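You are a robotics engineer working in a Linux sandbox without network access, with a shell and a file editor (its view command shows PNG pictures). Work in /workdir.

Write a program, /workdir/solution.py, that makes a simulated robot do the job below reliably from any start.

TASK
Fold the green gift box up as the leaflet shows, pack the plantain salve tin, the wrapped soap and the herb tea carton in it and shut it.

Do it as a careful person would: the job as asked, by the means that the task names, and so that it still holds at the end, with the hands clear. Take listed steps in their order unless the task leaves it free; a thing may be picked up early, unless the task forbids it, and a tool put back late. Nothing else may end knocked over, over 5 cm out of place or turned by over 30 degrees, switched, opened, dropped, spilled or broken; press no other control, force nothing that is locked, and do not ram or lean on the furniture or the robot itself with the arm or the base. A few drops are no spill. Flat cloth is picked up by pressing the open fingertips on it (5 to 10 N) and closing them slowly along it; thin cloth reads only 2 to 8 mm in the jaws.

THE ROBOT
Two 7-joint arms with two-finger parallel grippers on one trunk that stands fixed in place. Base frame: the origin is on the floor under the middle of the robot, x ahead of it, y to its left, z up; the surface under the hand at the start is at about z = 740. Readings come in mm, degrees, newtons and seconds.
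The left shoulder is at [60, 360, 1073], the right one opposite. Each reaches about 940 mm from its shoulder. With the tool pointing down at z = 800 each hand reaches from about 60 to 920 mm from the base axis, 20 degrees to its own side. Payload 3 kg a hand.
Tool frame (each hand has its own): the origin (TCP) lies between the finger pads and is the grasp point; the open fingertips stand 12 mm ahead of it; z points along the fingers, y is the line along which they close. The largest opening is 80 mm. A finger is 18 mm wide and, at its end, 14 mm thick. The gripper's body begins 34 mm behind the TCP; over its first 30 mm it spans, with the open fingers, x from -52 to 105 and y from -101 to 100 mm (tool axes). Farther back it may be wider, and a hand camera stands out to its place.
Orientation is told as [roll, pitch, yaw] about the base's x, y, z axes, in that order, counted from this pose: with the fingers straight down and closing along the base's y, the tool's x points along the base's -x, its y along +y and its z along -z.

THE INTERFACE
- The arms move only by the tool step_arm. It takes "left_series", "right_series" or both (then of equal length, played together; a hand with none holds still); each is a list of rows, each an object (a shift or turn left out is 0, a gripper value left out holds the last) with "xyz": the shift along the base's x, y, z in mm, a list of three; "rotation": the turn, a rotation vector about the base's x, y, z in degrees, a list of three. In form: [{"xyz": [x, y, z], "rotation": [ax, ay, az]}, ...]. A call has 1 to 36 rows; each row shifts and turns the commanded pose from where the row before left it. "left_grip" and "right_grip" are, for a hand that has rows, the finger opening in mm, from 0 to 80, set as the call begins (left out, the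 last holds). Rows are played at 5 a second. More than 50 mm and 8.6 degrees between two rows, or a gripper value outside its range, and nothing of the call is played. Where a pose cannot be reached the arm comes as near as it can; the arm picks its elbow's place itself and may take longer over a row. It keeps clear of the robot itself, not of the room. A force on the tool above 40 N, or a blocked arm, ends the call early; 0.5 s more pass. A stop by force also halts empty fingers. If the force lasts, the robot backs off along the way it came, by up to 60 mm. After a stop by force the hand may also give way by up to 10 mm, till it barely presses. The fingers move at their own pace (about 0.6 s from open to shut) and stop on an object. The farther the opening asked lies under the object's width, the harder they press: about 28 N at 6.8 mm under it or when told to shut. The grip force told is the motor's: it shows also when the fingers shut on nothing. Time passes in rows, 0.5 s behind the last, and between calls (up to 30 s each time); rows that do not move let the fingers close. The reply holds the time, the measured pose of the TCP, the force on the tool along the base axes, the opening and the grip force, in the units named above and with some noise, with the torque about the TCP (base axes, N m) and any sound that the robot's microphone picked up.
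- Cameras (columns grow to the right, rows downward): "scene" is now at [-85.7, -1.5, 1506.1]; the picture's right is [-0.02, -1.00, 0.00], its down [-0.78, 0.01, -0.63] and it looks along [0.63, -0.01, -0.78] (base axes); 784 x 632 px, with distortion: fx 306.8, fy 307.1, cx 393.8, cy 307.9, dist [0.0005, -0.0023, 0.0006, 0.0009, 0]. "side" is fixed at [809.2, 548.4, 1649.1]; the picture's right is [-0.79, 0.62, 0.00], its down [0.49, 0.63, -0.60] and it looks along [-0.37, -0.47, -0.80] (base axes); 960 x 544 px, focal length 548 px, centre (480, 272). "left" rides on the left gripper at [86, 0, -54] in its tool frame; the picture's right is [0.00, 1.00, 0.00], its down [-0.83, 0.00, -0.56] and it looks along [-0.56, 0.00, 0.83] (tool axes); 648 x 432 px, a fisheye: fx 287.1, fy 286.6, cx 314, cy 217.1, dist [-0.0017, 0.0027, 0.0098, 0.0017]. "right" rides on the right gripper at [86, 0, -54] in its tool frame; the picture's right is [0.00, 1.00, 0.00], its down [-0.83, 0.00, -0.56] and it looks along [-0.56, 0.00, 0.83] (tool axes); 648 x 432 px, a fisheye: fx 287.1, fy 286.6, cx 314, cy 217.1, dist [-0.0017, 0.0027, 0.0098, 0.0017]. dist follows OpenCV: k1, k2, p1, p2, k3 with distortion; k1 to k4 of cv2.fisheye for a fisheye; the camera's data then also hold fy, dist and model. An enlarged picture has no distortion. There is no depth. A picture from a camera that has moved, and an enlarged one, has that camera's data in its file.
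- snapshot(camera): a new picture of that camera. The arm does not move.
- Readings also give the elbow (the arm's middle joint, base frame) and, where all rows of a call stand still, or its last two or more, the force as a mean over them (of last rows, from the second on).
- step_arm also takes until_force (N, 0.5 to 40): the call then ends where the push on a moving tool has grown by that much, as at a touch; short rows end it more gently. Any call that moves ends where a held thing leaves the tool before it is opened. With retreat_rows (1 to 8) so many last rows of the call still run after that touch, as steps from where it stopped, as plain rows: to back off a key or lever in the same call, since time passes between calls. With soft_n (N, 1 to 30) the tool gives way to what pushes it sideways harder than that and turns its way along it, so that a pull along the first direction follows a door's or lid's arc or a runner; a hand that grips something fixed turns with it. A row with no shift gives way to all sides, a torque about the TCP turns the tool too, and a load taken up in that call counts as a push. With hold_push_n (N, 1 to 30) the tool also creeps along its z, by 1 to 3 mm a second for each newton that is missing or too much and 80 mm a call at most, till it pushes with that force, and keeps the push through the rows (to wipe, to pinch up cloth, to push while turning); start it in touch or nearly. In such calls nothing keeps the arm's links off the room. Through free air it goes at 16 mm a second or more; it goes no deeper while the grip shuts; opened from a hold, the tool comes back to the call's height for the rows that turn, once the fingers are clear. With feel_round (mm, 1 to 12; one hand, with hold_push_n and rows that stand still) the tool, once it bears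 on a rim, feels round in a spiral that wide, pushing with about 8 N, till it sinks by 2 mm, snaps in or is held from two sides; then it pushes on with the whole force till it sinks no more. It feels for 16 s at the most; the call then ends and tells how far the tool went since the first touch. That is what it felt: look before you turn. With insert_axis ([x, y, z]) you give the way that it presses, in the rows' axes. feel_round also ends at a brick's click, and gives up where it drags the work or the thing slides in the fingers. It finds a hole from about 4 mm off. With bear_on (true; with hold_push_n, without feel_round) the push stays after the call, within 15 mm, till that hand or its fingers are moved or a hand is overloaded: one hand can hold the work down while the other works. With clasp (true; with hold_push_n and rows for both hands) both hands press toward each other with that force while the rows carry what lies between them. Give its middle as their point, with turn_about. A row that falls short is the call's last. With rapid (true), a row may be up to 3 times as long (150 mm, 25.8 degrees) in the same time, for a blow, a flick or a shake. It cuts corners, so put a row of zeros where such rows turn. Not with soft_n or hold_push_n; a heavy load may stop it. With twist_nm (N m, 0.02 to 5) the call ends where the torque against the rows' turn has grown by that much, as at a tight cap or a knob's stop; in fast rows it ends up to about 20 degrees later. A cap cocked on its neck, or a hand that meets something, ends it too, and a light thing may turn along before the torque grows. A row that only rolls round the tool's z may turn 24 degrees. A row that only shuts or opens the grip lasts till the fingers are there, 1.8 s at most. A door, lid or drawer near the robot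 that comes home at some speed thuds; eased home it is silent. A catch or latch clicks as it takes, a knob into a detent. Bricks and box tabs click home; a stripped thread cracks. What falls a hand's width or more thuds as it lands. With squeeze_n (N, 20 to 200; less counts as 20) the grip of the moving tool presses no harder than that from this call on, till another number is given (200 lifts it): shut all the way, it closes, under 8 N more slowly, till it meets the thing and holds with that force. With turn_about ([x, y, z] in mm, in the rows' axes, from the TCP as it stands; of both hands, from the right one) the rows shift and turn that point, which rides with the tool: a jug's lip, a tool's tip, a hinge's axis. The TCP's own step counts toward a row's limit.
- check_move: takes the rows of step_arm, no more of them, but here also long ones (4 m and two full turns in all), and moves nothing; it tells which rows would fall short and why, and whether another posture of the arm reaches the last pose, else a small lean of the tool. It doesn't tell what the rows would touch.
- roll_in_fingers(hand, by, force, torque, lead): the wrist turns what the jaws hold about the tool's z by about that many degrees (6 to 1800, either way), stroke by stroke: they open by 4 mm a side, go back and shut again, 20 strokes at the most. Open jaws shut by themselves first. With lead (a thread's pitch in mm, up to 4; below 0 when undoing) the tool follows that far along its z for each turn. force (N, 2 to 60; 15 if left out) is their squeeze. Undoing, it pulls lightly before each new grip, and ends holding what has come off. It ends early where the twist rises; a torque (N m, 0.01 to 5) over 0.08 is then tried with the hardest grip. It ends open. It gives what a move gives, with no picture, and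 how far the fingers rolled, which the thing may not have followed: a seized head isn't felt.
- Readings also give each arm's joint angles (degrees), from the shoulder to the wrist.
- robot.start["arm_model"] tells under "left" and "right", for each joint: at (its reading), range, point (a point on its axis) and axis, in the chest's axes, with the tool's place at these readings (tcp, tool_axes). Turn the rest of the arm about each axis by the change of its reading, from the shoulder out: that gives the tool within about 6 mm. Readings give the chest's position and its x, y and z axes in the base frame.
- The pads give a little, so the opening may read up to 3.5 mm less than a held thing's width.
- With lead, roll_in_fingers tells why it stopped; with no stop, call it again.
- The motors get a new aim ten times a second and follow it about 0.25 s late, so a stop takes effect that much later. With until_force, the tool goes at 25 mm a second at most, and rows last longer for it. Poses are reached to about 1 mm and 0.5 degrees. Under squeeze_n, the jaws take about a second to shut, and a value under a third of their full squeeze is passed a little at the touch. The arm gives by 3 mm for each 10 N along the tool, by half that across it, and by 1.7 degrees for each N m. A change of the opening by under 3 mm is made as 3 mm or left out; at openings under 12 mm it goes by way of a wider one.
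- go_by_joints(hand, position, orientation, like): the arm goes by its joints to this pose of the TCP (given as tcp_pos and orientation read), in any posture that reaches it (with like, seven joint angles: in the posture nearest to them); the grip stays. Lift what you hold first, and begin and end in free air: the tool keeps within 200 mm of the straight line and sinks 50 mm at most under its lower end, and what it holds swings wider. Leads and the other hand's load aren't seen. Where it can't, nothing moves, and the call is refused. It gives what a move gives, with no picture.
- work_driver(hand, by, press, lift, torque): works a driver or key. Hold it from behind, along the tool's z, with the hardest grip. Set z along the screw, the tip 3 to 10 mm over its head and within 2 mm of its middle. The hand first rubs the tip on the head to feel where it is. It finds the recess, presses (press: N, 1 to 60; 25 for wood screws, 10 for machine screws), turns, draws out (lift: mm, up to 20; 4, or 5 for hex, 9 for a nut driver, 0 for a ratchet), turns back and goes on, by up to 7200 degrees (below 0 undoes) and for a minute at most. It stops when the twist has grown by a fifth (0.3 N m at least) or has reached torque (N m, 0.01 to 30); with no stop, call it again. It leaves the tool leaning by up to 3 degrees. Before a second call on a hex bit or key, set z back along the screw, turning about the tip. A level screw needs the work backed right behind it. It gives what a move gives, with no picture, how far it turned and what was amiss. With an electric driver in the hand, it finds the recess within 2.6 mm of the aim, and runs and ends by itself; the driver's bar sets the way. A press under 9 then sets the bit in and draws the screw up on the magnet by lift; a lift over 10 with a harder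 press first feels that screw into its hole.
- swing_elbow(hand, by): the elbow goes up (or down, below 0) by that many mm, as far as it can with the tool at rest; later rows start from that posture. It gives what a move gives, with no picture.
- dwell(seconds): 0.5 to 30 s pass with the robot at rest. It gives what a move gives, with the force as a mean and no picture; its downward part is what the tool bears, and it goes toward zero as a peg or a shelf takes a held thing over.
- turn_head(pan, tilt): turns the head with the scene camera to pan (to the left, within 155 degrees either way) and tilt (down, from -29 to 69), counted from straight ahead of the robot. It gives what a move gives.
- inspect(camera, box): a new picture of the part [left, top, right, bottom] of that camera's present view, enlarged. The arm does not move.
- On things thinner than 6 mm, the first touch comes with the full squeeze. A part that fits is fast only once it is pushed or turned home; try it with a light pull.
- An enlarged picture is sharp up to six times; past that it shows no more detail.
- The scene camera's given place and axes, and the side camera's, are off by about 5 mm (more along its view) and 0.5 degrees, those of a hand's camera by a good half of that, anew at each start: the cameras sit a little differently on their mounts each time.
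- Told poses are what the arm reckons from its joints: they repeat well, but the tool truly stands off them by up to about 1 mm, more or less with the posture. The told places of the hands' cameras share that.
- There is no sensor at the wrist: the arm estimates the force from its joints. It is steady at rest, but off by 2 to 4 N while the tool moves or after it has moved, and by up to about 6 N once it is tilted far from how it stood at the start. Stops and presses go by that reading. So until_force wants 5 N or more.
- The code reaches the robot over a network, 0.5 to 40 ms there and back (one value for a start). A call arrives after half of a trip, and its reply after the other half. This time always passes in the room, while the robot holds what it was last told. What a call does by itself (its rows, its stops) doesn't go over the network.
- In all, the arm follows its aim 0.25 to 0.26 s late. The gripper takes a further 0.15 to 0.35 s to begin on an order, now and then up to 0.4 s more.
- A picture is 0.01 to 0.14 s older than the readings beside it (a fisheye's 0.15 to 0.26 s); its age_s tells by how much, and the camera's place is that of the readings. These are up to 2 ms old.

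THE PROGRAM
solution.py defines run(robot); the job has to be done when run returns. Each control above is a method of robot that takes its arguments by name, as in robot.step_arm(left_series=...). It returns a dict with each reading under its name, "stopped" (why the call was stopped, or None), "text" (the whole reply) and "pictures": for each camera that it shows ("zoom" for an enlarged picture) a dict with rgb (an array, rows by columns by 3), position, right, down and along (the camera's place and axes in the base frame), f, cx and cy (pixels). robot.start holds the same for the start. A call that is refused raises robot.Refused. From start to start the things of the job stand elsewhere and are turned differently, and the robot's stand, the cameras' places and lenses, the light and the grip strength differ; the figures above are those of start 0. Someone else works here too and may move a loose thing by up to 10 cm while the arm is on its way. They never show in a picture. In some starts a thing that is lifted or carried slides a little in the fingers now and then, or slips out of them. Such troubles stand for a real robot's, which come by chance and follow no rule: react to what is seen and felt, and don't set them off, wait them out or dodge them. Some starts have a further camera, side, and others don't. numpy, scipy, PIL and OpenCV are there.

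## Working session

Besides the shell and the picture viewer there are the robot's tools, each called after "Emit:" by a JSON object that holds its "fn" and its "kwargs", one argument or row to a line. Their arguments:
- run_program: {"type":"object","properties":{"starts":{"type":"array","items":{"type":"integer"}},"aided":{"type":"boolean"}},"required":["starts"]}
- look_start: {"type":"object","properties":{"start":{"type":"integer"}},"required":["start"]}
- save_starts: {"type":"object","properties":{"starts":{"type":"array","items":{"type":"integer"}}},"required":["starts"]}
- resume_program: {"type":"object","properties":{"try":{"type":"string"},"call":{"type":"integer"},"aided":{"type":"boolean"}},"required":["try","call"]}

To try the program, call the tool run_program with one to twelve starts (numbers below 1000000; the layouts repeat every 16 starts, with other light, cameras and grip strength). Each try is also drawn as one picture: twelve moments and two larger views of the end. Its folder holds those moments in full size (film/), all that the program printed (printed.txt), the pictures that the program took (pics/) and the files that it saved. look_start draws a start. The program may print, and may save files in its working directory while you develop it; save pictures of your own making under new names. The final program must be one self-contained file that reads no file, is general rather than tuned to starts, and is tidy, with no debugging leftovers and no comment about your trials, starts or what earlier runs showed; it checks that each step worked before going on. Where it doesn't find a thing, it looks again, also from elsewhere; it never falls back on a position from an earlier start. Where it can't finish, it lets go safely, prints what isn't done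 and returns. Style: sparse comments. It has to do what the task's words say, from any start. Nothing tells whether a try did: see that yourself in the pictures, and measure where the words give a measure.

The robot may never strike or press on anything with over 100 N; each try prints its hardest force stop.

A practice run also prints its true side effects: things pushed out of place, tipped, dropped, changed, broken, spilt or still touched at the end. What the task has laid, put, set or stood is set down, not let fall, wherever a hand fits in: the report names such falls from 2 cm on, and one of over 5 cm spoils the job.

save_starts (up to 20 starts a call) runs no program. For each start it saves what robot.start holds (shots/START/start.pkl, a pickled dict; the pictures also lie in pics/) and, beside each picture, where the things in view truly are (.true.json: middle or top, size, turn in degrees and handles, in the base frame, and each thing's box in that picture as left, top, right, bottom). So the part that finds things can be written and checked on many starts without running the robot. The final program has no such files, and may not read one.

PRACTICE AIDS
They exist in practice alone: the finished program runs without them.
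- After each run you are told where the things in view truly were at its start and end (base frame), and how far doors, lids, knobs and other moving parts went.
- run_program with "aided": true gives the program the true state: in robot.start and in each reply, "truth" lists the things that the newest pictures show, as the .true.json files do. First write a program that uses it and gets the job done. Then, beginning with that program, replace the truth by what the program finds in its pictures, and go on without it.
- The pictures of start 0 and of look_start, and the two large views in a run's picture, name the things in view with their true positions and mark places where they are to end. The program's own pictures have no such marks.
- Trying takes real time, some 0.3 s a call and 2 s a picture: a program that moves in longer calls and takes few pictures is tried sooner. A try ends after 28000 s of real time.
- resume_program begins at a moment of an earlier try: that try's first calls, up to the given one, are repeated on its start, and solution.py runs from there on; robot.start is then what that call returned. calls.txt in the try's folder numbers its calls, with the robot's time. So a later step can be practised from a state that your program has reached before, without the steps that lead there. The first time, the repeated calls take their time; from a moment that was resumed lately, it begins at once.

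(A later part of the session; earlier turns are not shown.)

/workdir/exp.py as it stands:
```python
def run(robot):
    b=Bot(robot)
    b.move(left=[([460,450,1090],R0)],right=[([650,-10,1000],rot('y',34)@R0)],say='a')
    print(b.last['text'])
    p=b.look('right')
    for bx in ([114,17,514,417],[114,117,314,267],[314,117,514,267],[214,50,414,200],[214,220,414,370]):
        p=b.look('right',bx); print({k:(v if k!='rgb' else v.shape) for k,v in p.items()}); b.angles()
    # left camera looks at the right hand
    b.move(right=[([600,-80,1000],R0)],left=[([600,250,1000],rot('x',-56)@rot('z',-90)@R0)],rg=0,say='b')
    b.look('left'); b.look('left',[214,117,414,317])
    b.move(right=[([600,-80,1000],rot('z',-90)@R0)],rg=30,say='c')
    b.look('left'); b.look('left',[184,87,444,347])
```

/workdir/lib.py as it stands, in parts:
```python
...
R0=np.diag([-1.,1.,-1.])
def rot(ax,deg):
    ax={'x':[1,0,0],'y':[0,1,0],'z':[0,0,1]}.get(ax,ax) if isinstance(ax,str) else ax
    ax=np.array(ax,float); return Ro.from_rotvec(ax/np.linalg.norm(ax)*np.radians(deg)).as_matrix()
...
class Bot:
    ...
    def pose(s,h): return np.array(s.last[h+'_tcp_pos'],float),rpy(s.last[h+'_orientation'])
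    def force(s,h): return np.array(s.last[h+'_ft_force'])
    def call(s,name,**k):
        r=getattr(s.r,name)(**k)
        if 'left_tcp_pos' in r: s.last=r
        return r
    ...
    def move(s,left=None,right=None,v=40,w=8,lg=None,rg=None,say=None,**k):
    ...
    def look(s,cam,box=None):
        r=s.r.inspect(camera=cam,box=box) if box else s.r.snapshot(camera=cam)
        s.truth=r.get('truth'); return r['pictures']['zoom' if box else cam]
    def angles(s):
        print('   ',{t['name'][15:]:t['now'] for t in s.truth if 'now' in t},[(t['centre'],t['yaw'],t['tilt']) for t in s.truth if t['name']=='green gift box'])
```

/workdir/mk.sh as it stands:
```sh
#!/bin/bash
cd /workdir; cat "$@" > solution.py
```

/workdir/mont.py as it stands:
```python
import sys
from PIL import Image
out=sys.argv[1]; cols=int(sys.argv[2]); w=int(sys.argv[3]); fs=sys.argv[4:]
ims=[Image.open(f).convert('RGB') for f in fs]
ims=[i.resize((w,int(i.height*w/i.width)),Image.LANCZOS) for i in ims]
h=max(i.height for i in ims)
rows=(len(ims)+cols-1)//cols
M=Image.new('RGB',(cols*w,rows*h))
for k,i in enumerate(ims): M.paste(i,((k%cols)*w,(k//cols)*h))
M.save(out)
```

View /workdir/v/a.png

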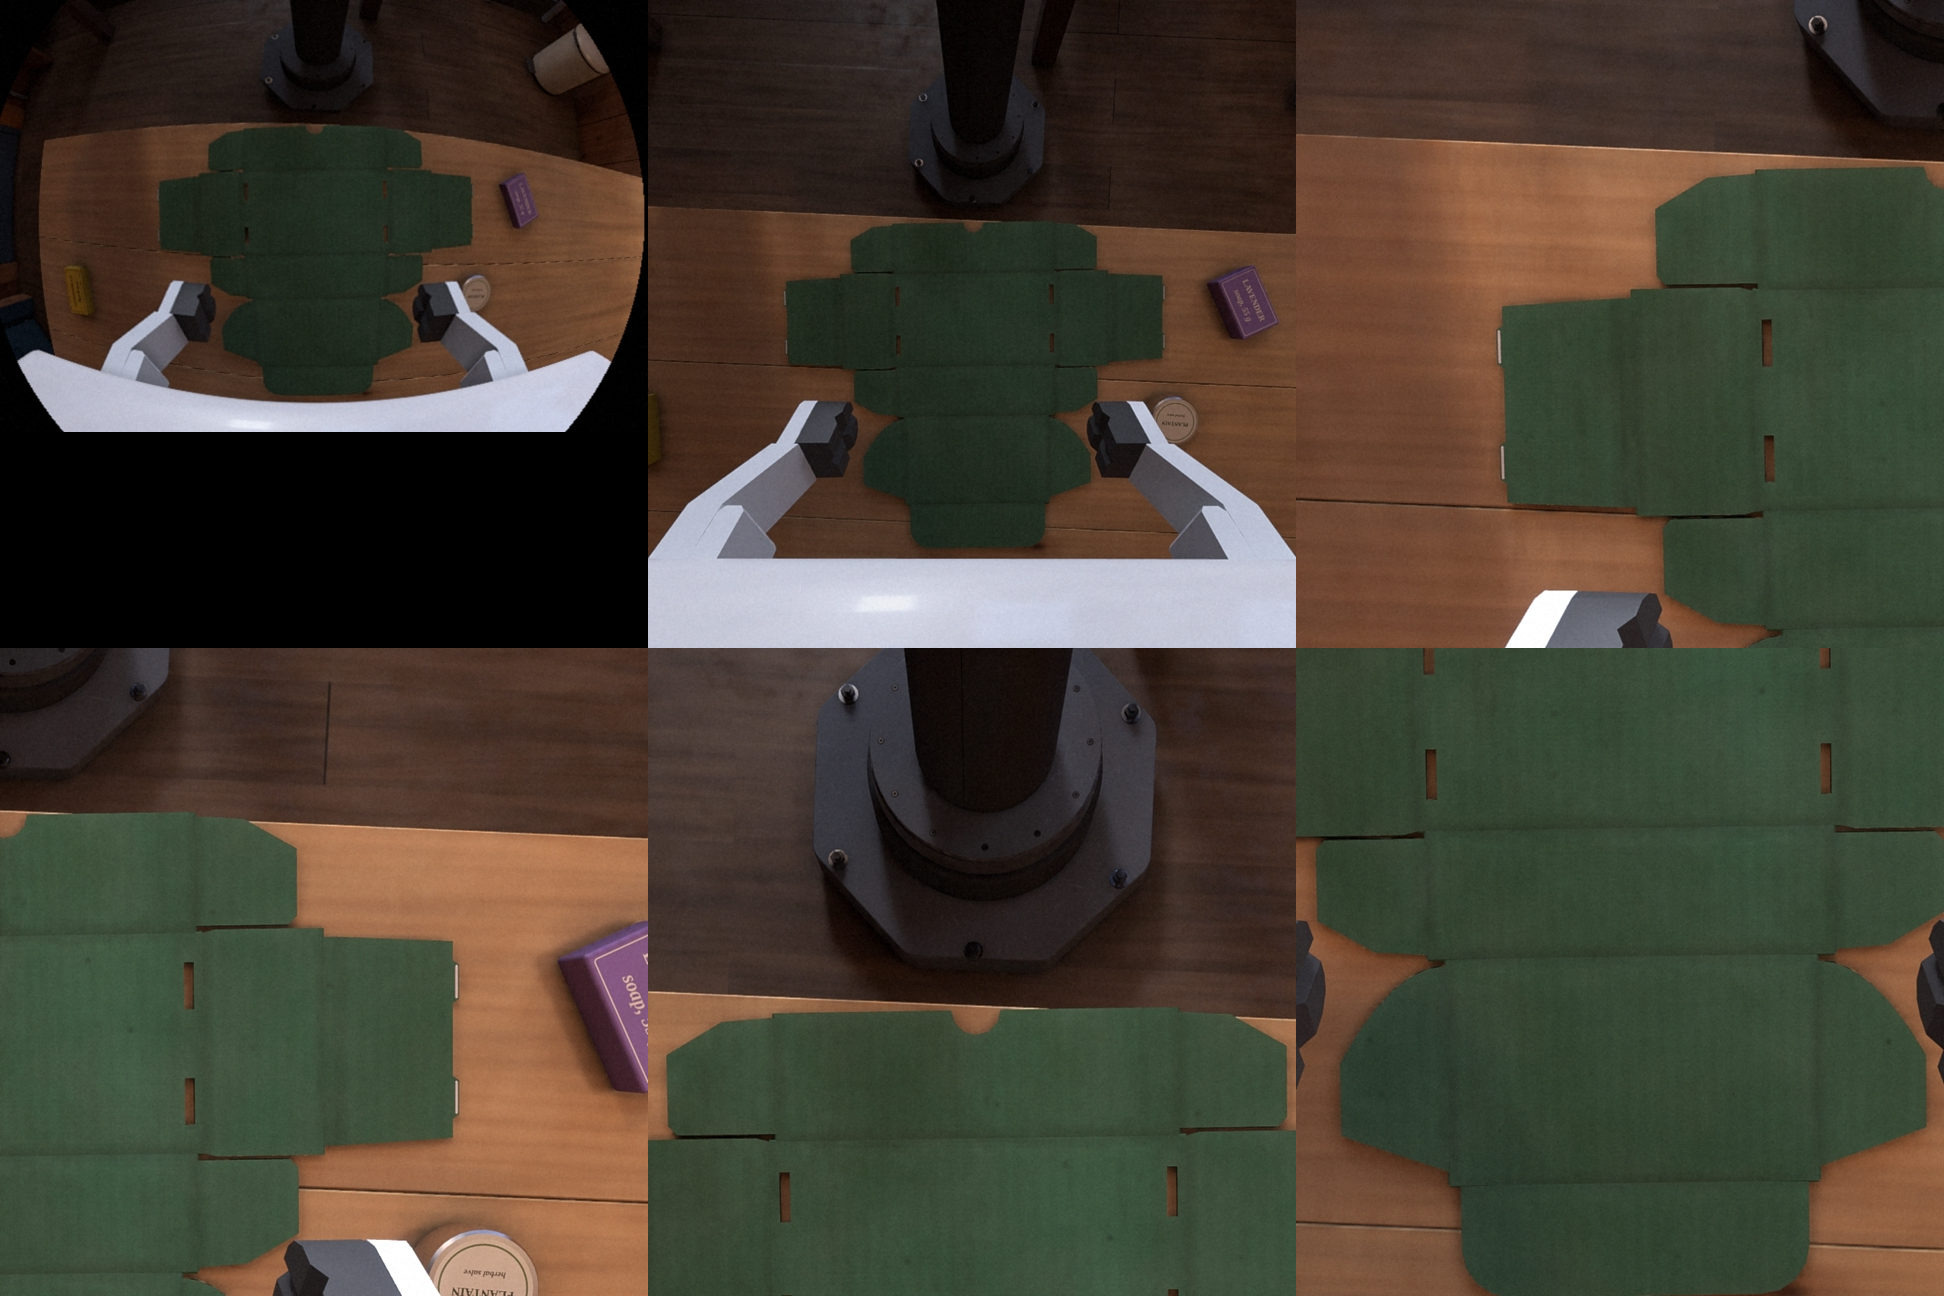

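View /workdir/v/b.png

```text
The path /workdir/v/b.png does not exist. Please provide a valid path.
```

```bash
cd /workdir; python3 mont.py v/b.png 2 800 runs/004_start15/pics/01*.png; cat runs/004_start15/pics/01[14]*.json
```

```text
{"position": [599.4, 343.1, 960.4], "right": [1.0, -0.0037, 0.0036], "down": [-0.0036, 0.0044, 1.0], "along": [-0.0037, -1.0, 0.0044], "f": 852.2, "cx": 323.8, "cy": 324.2, "age_s": 0.21}{"position": [598.8, 342.8, 960.6], "right": [1.0, -0.0006, 0.001], "down": [-0.001, 0.0037, 1.0], "along": [-0.0006, -1.0, 0.0037], "f": 614.0, "cx": 323.8, "cy": 324.1, "age_s": 0.203}
```

View /workdir/v/b.png

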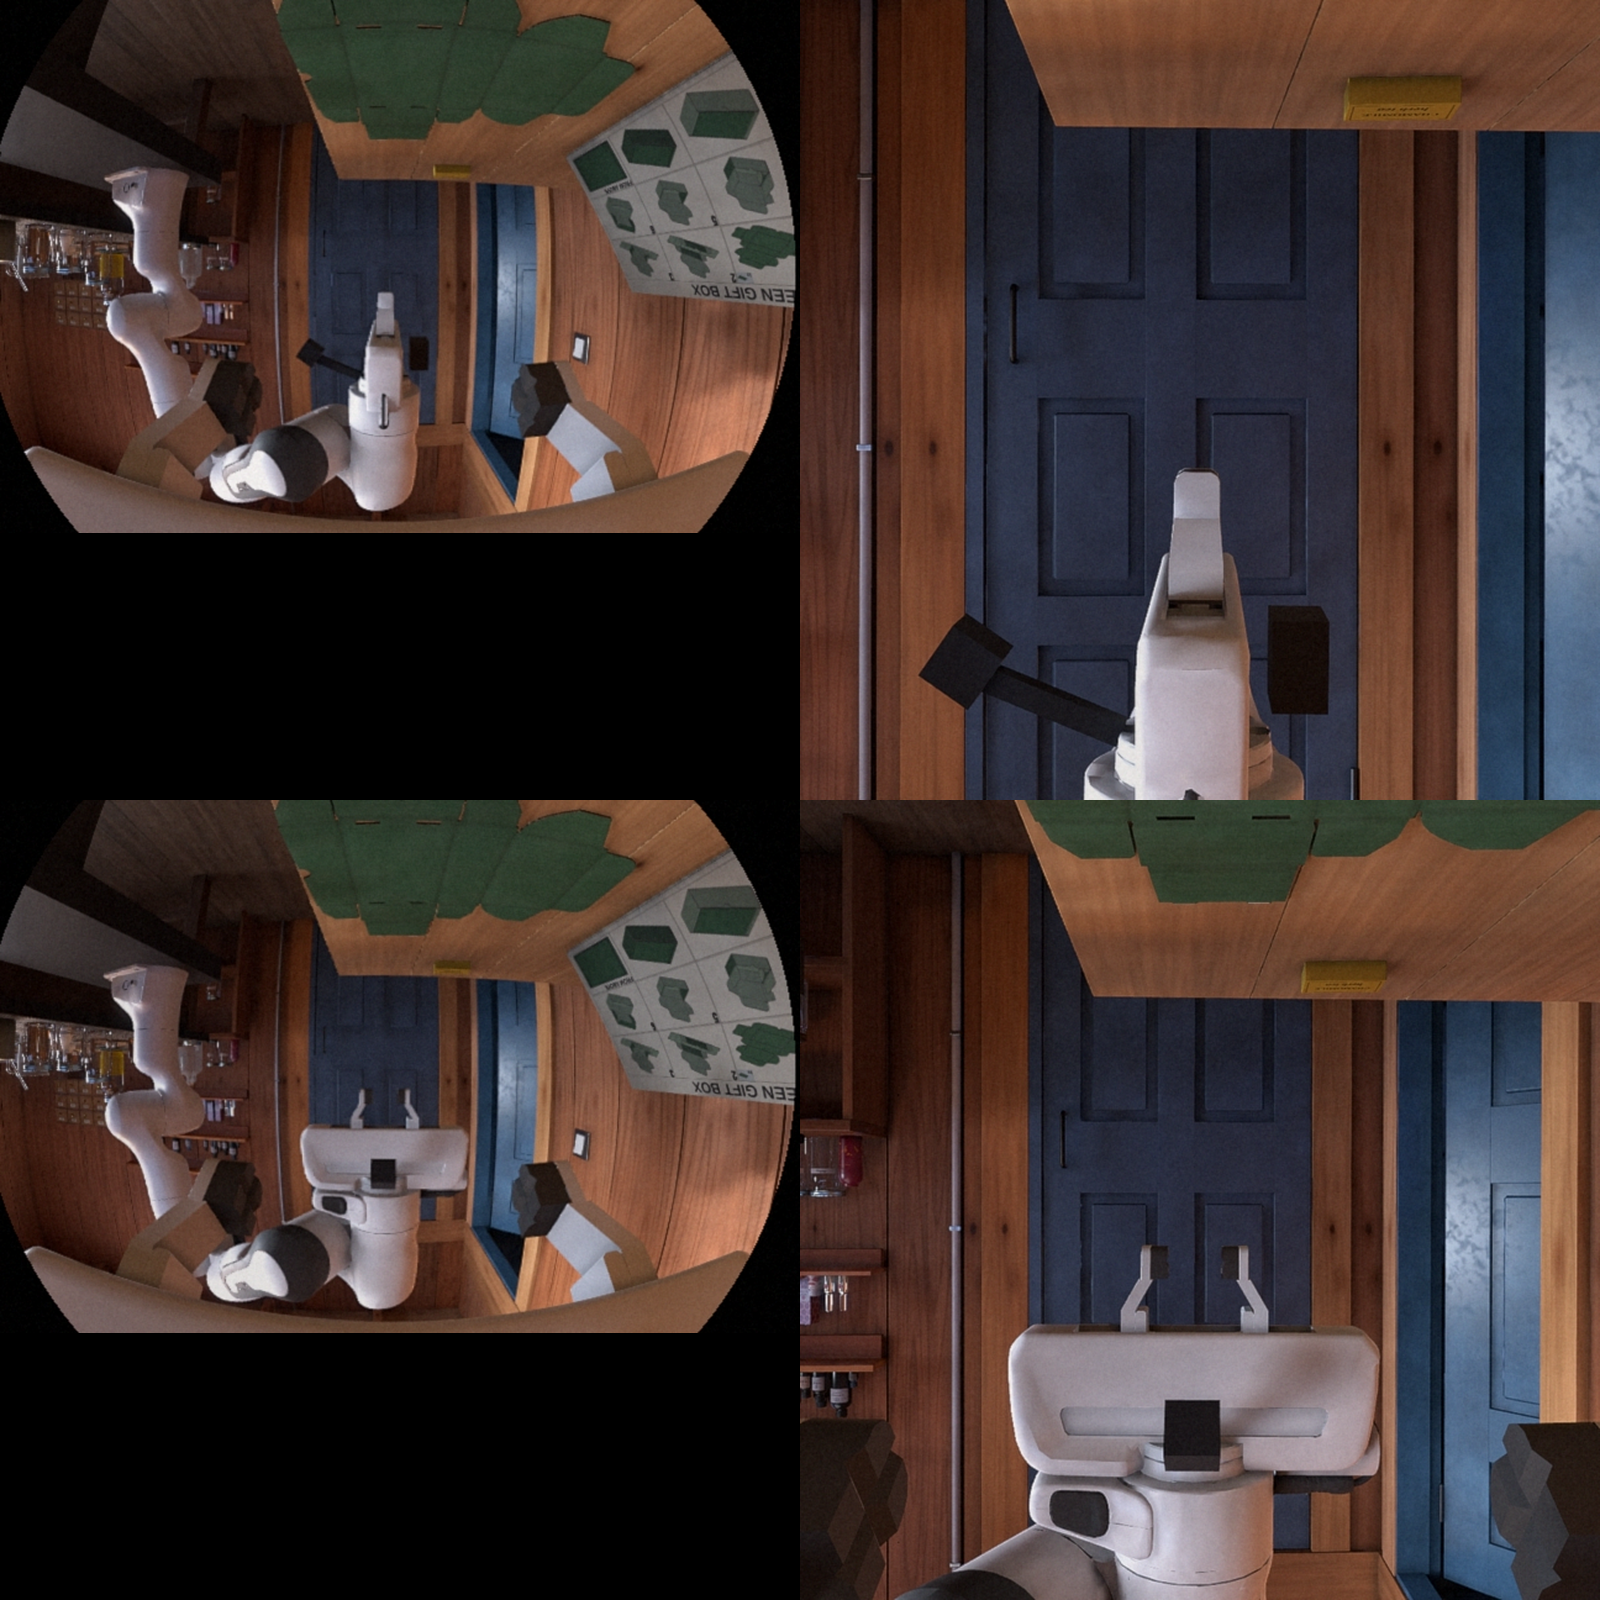

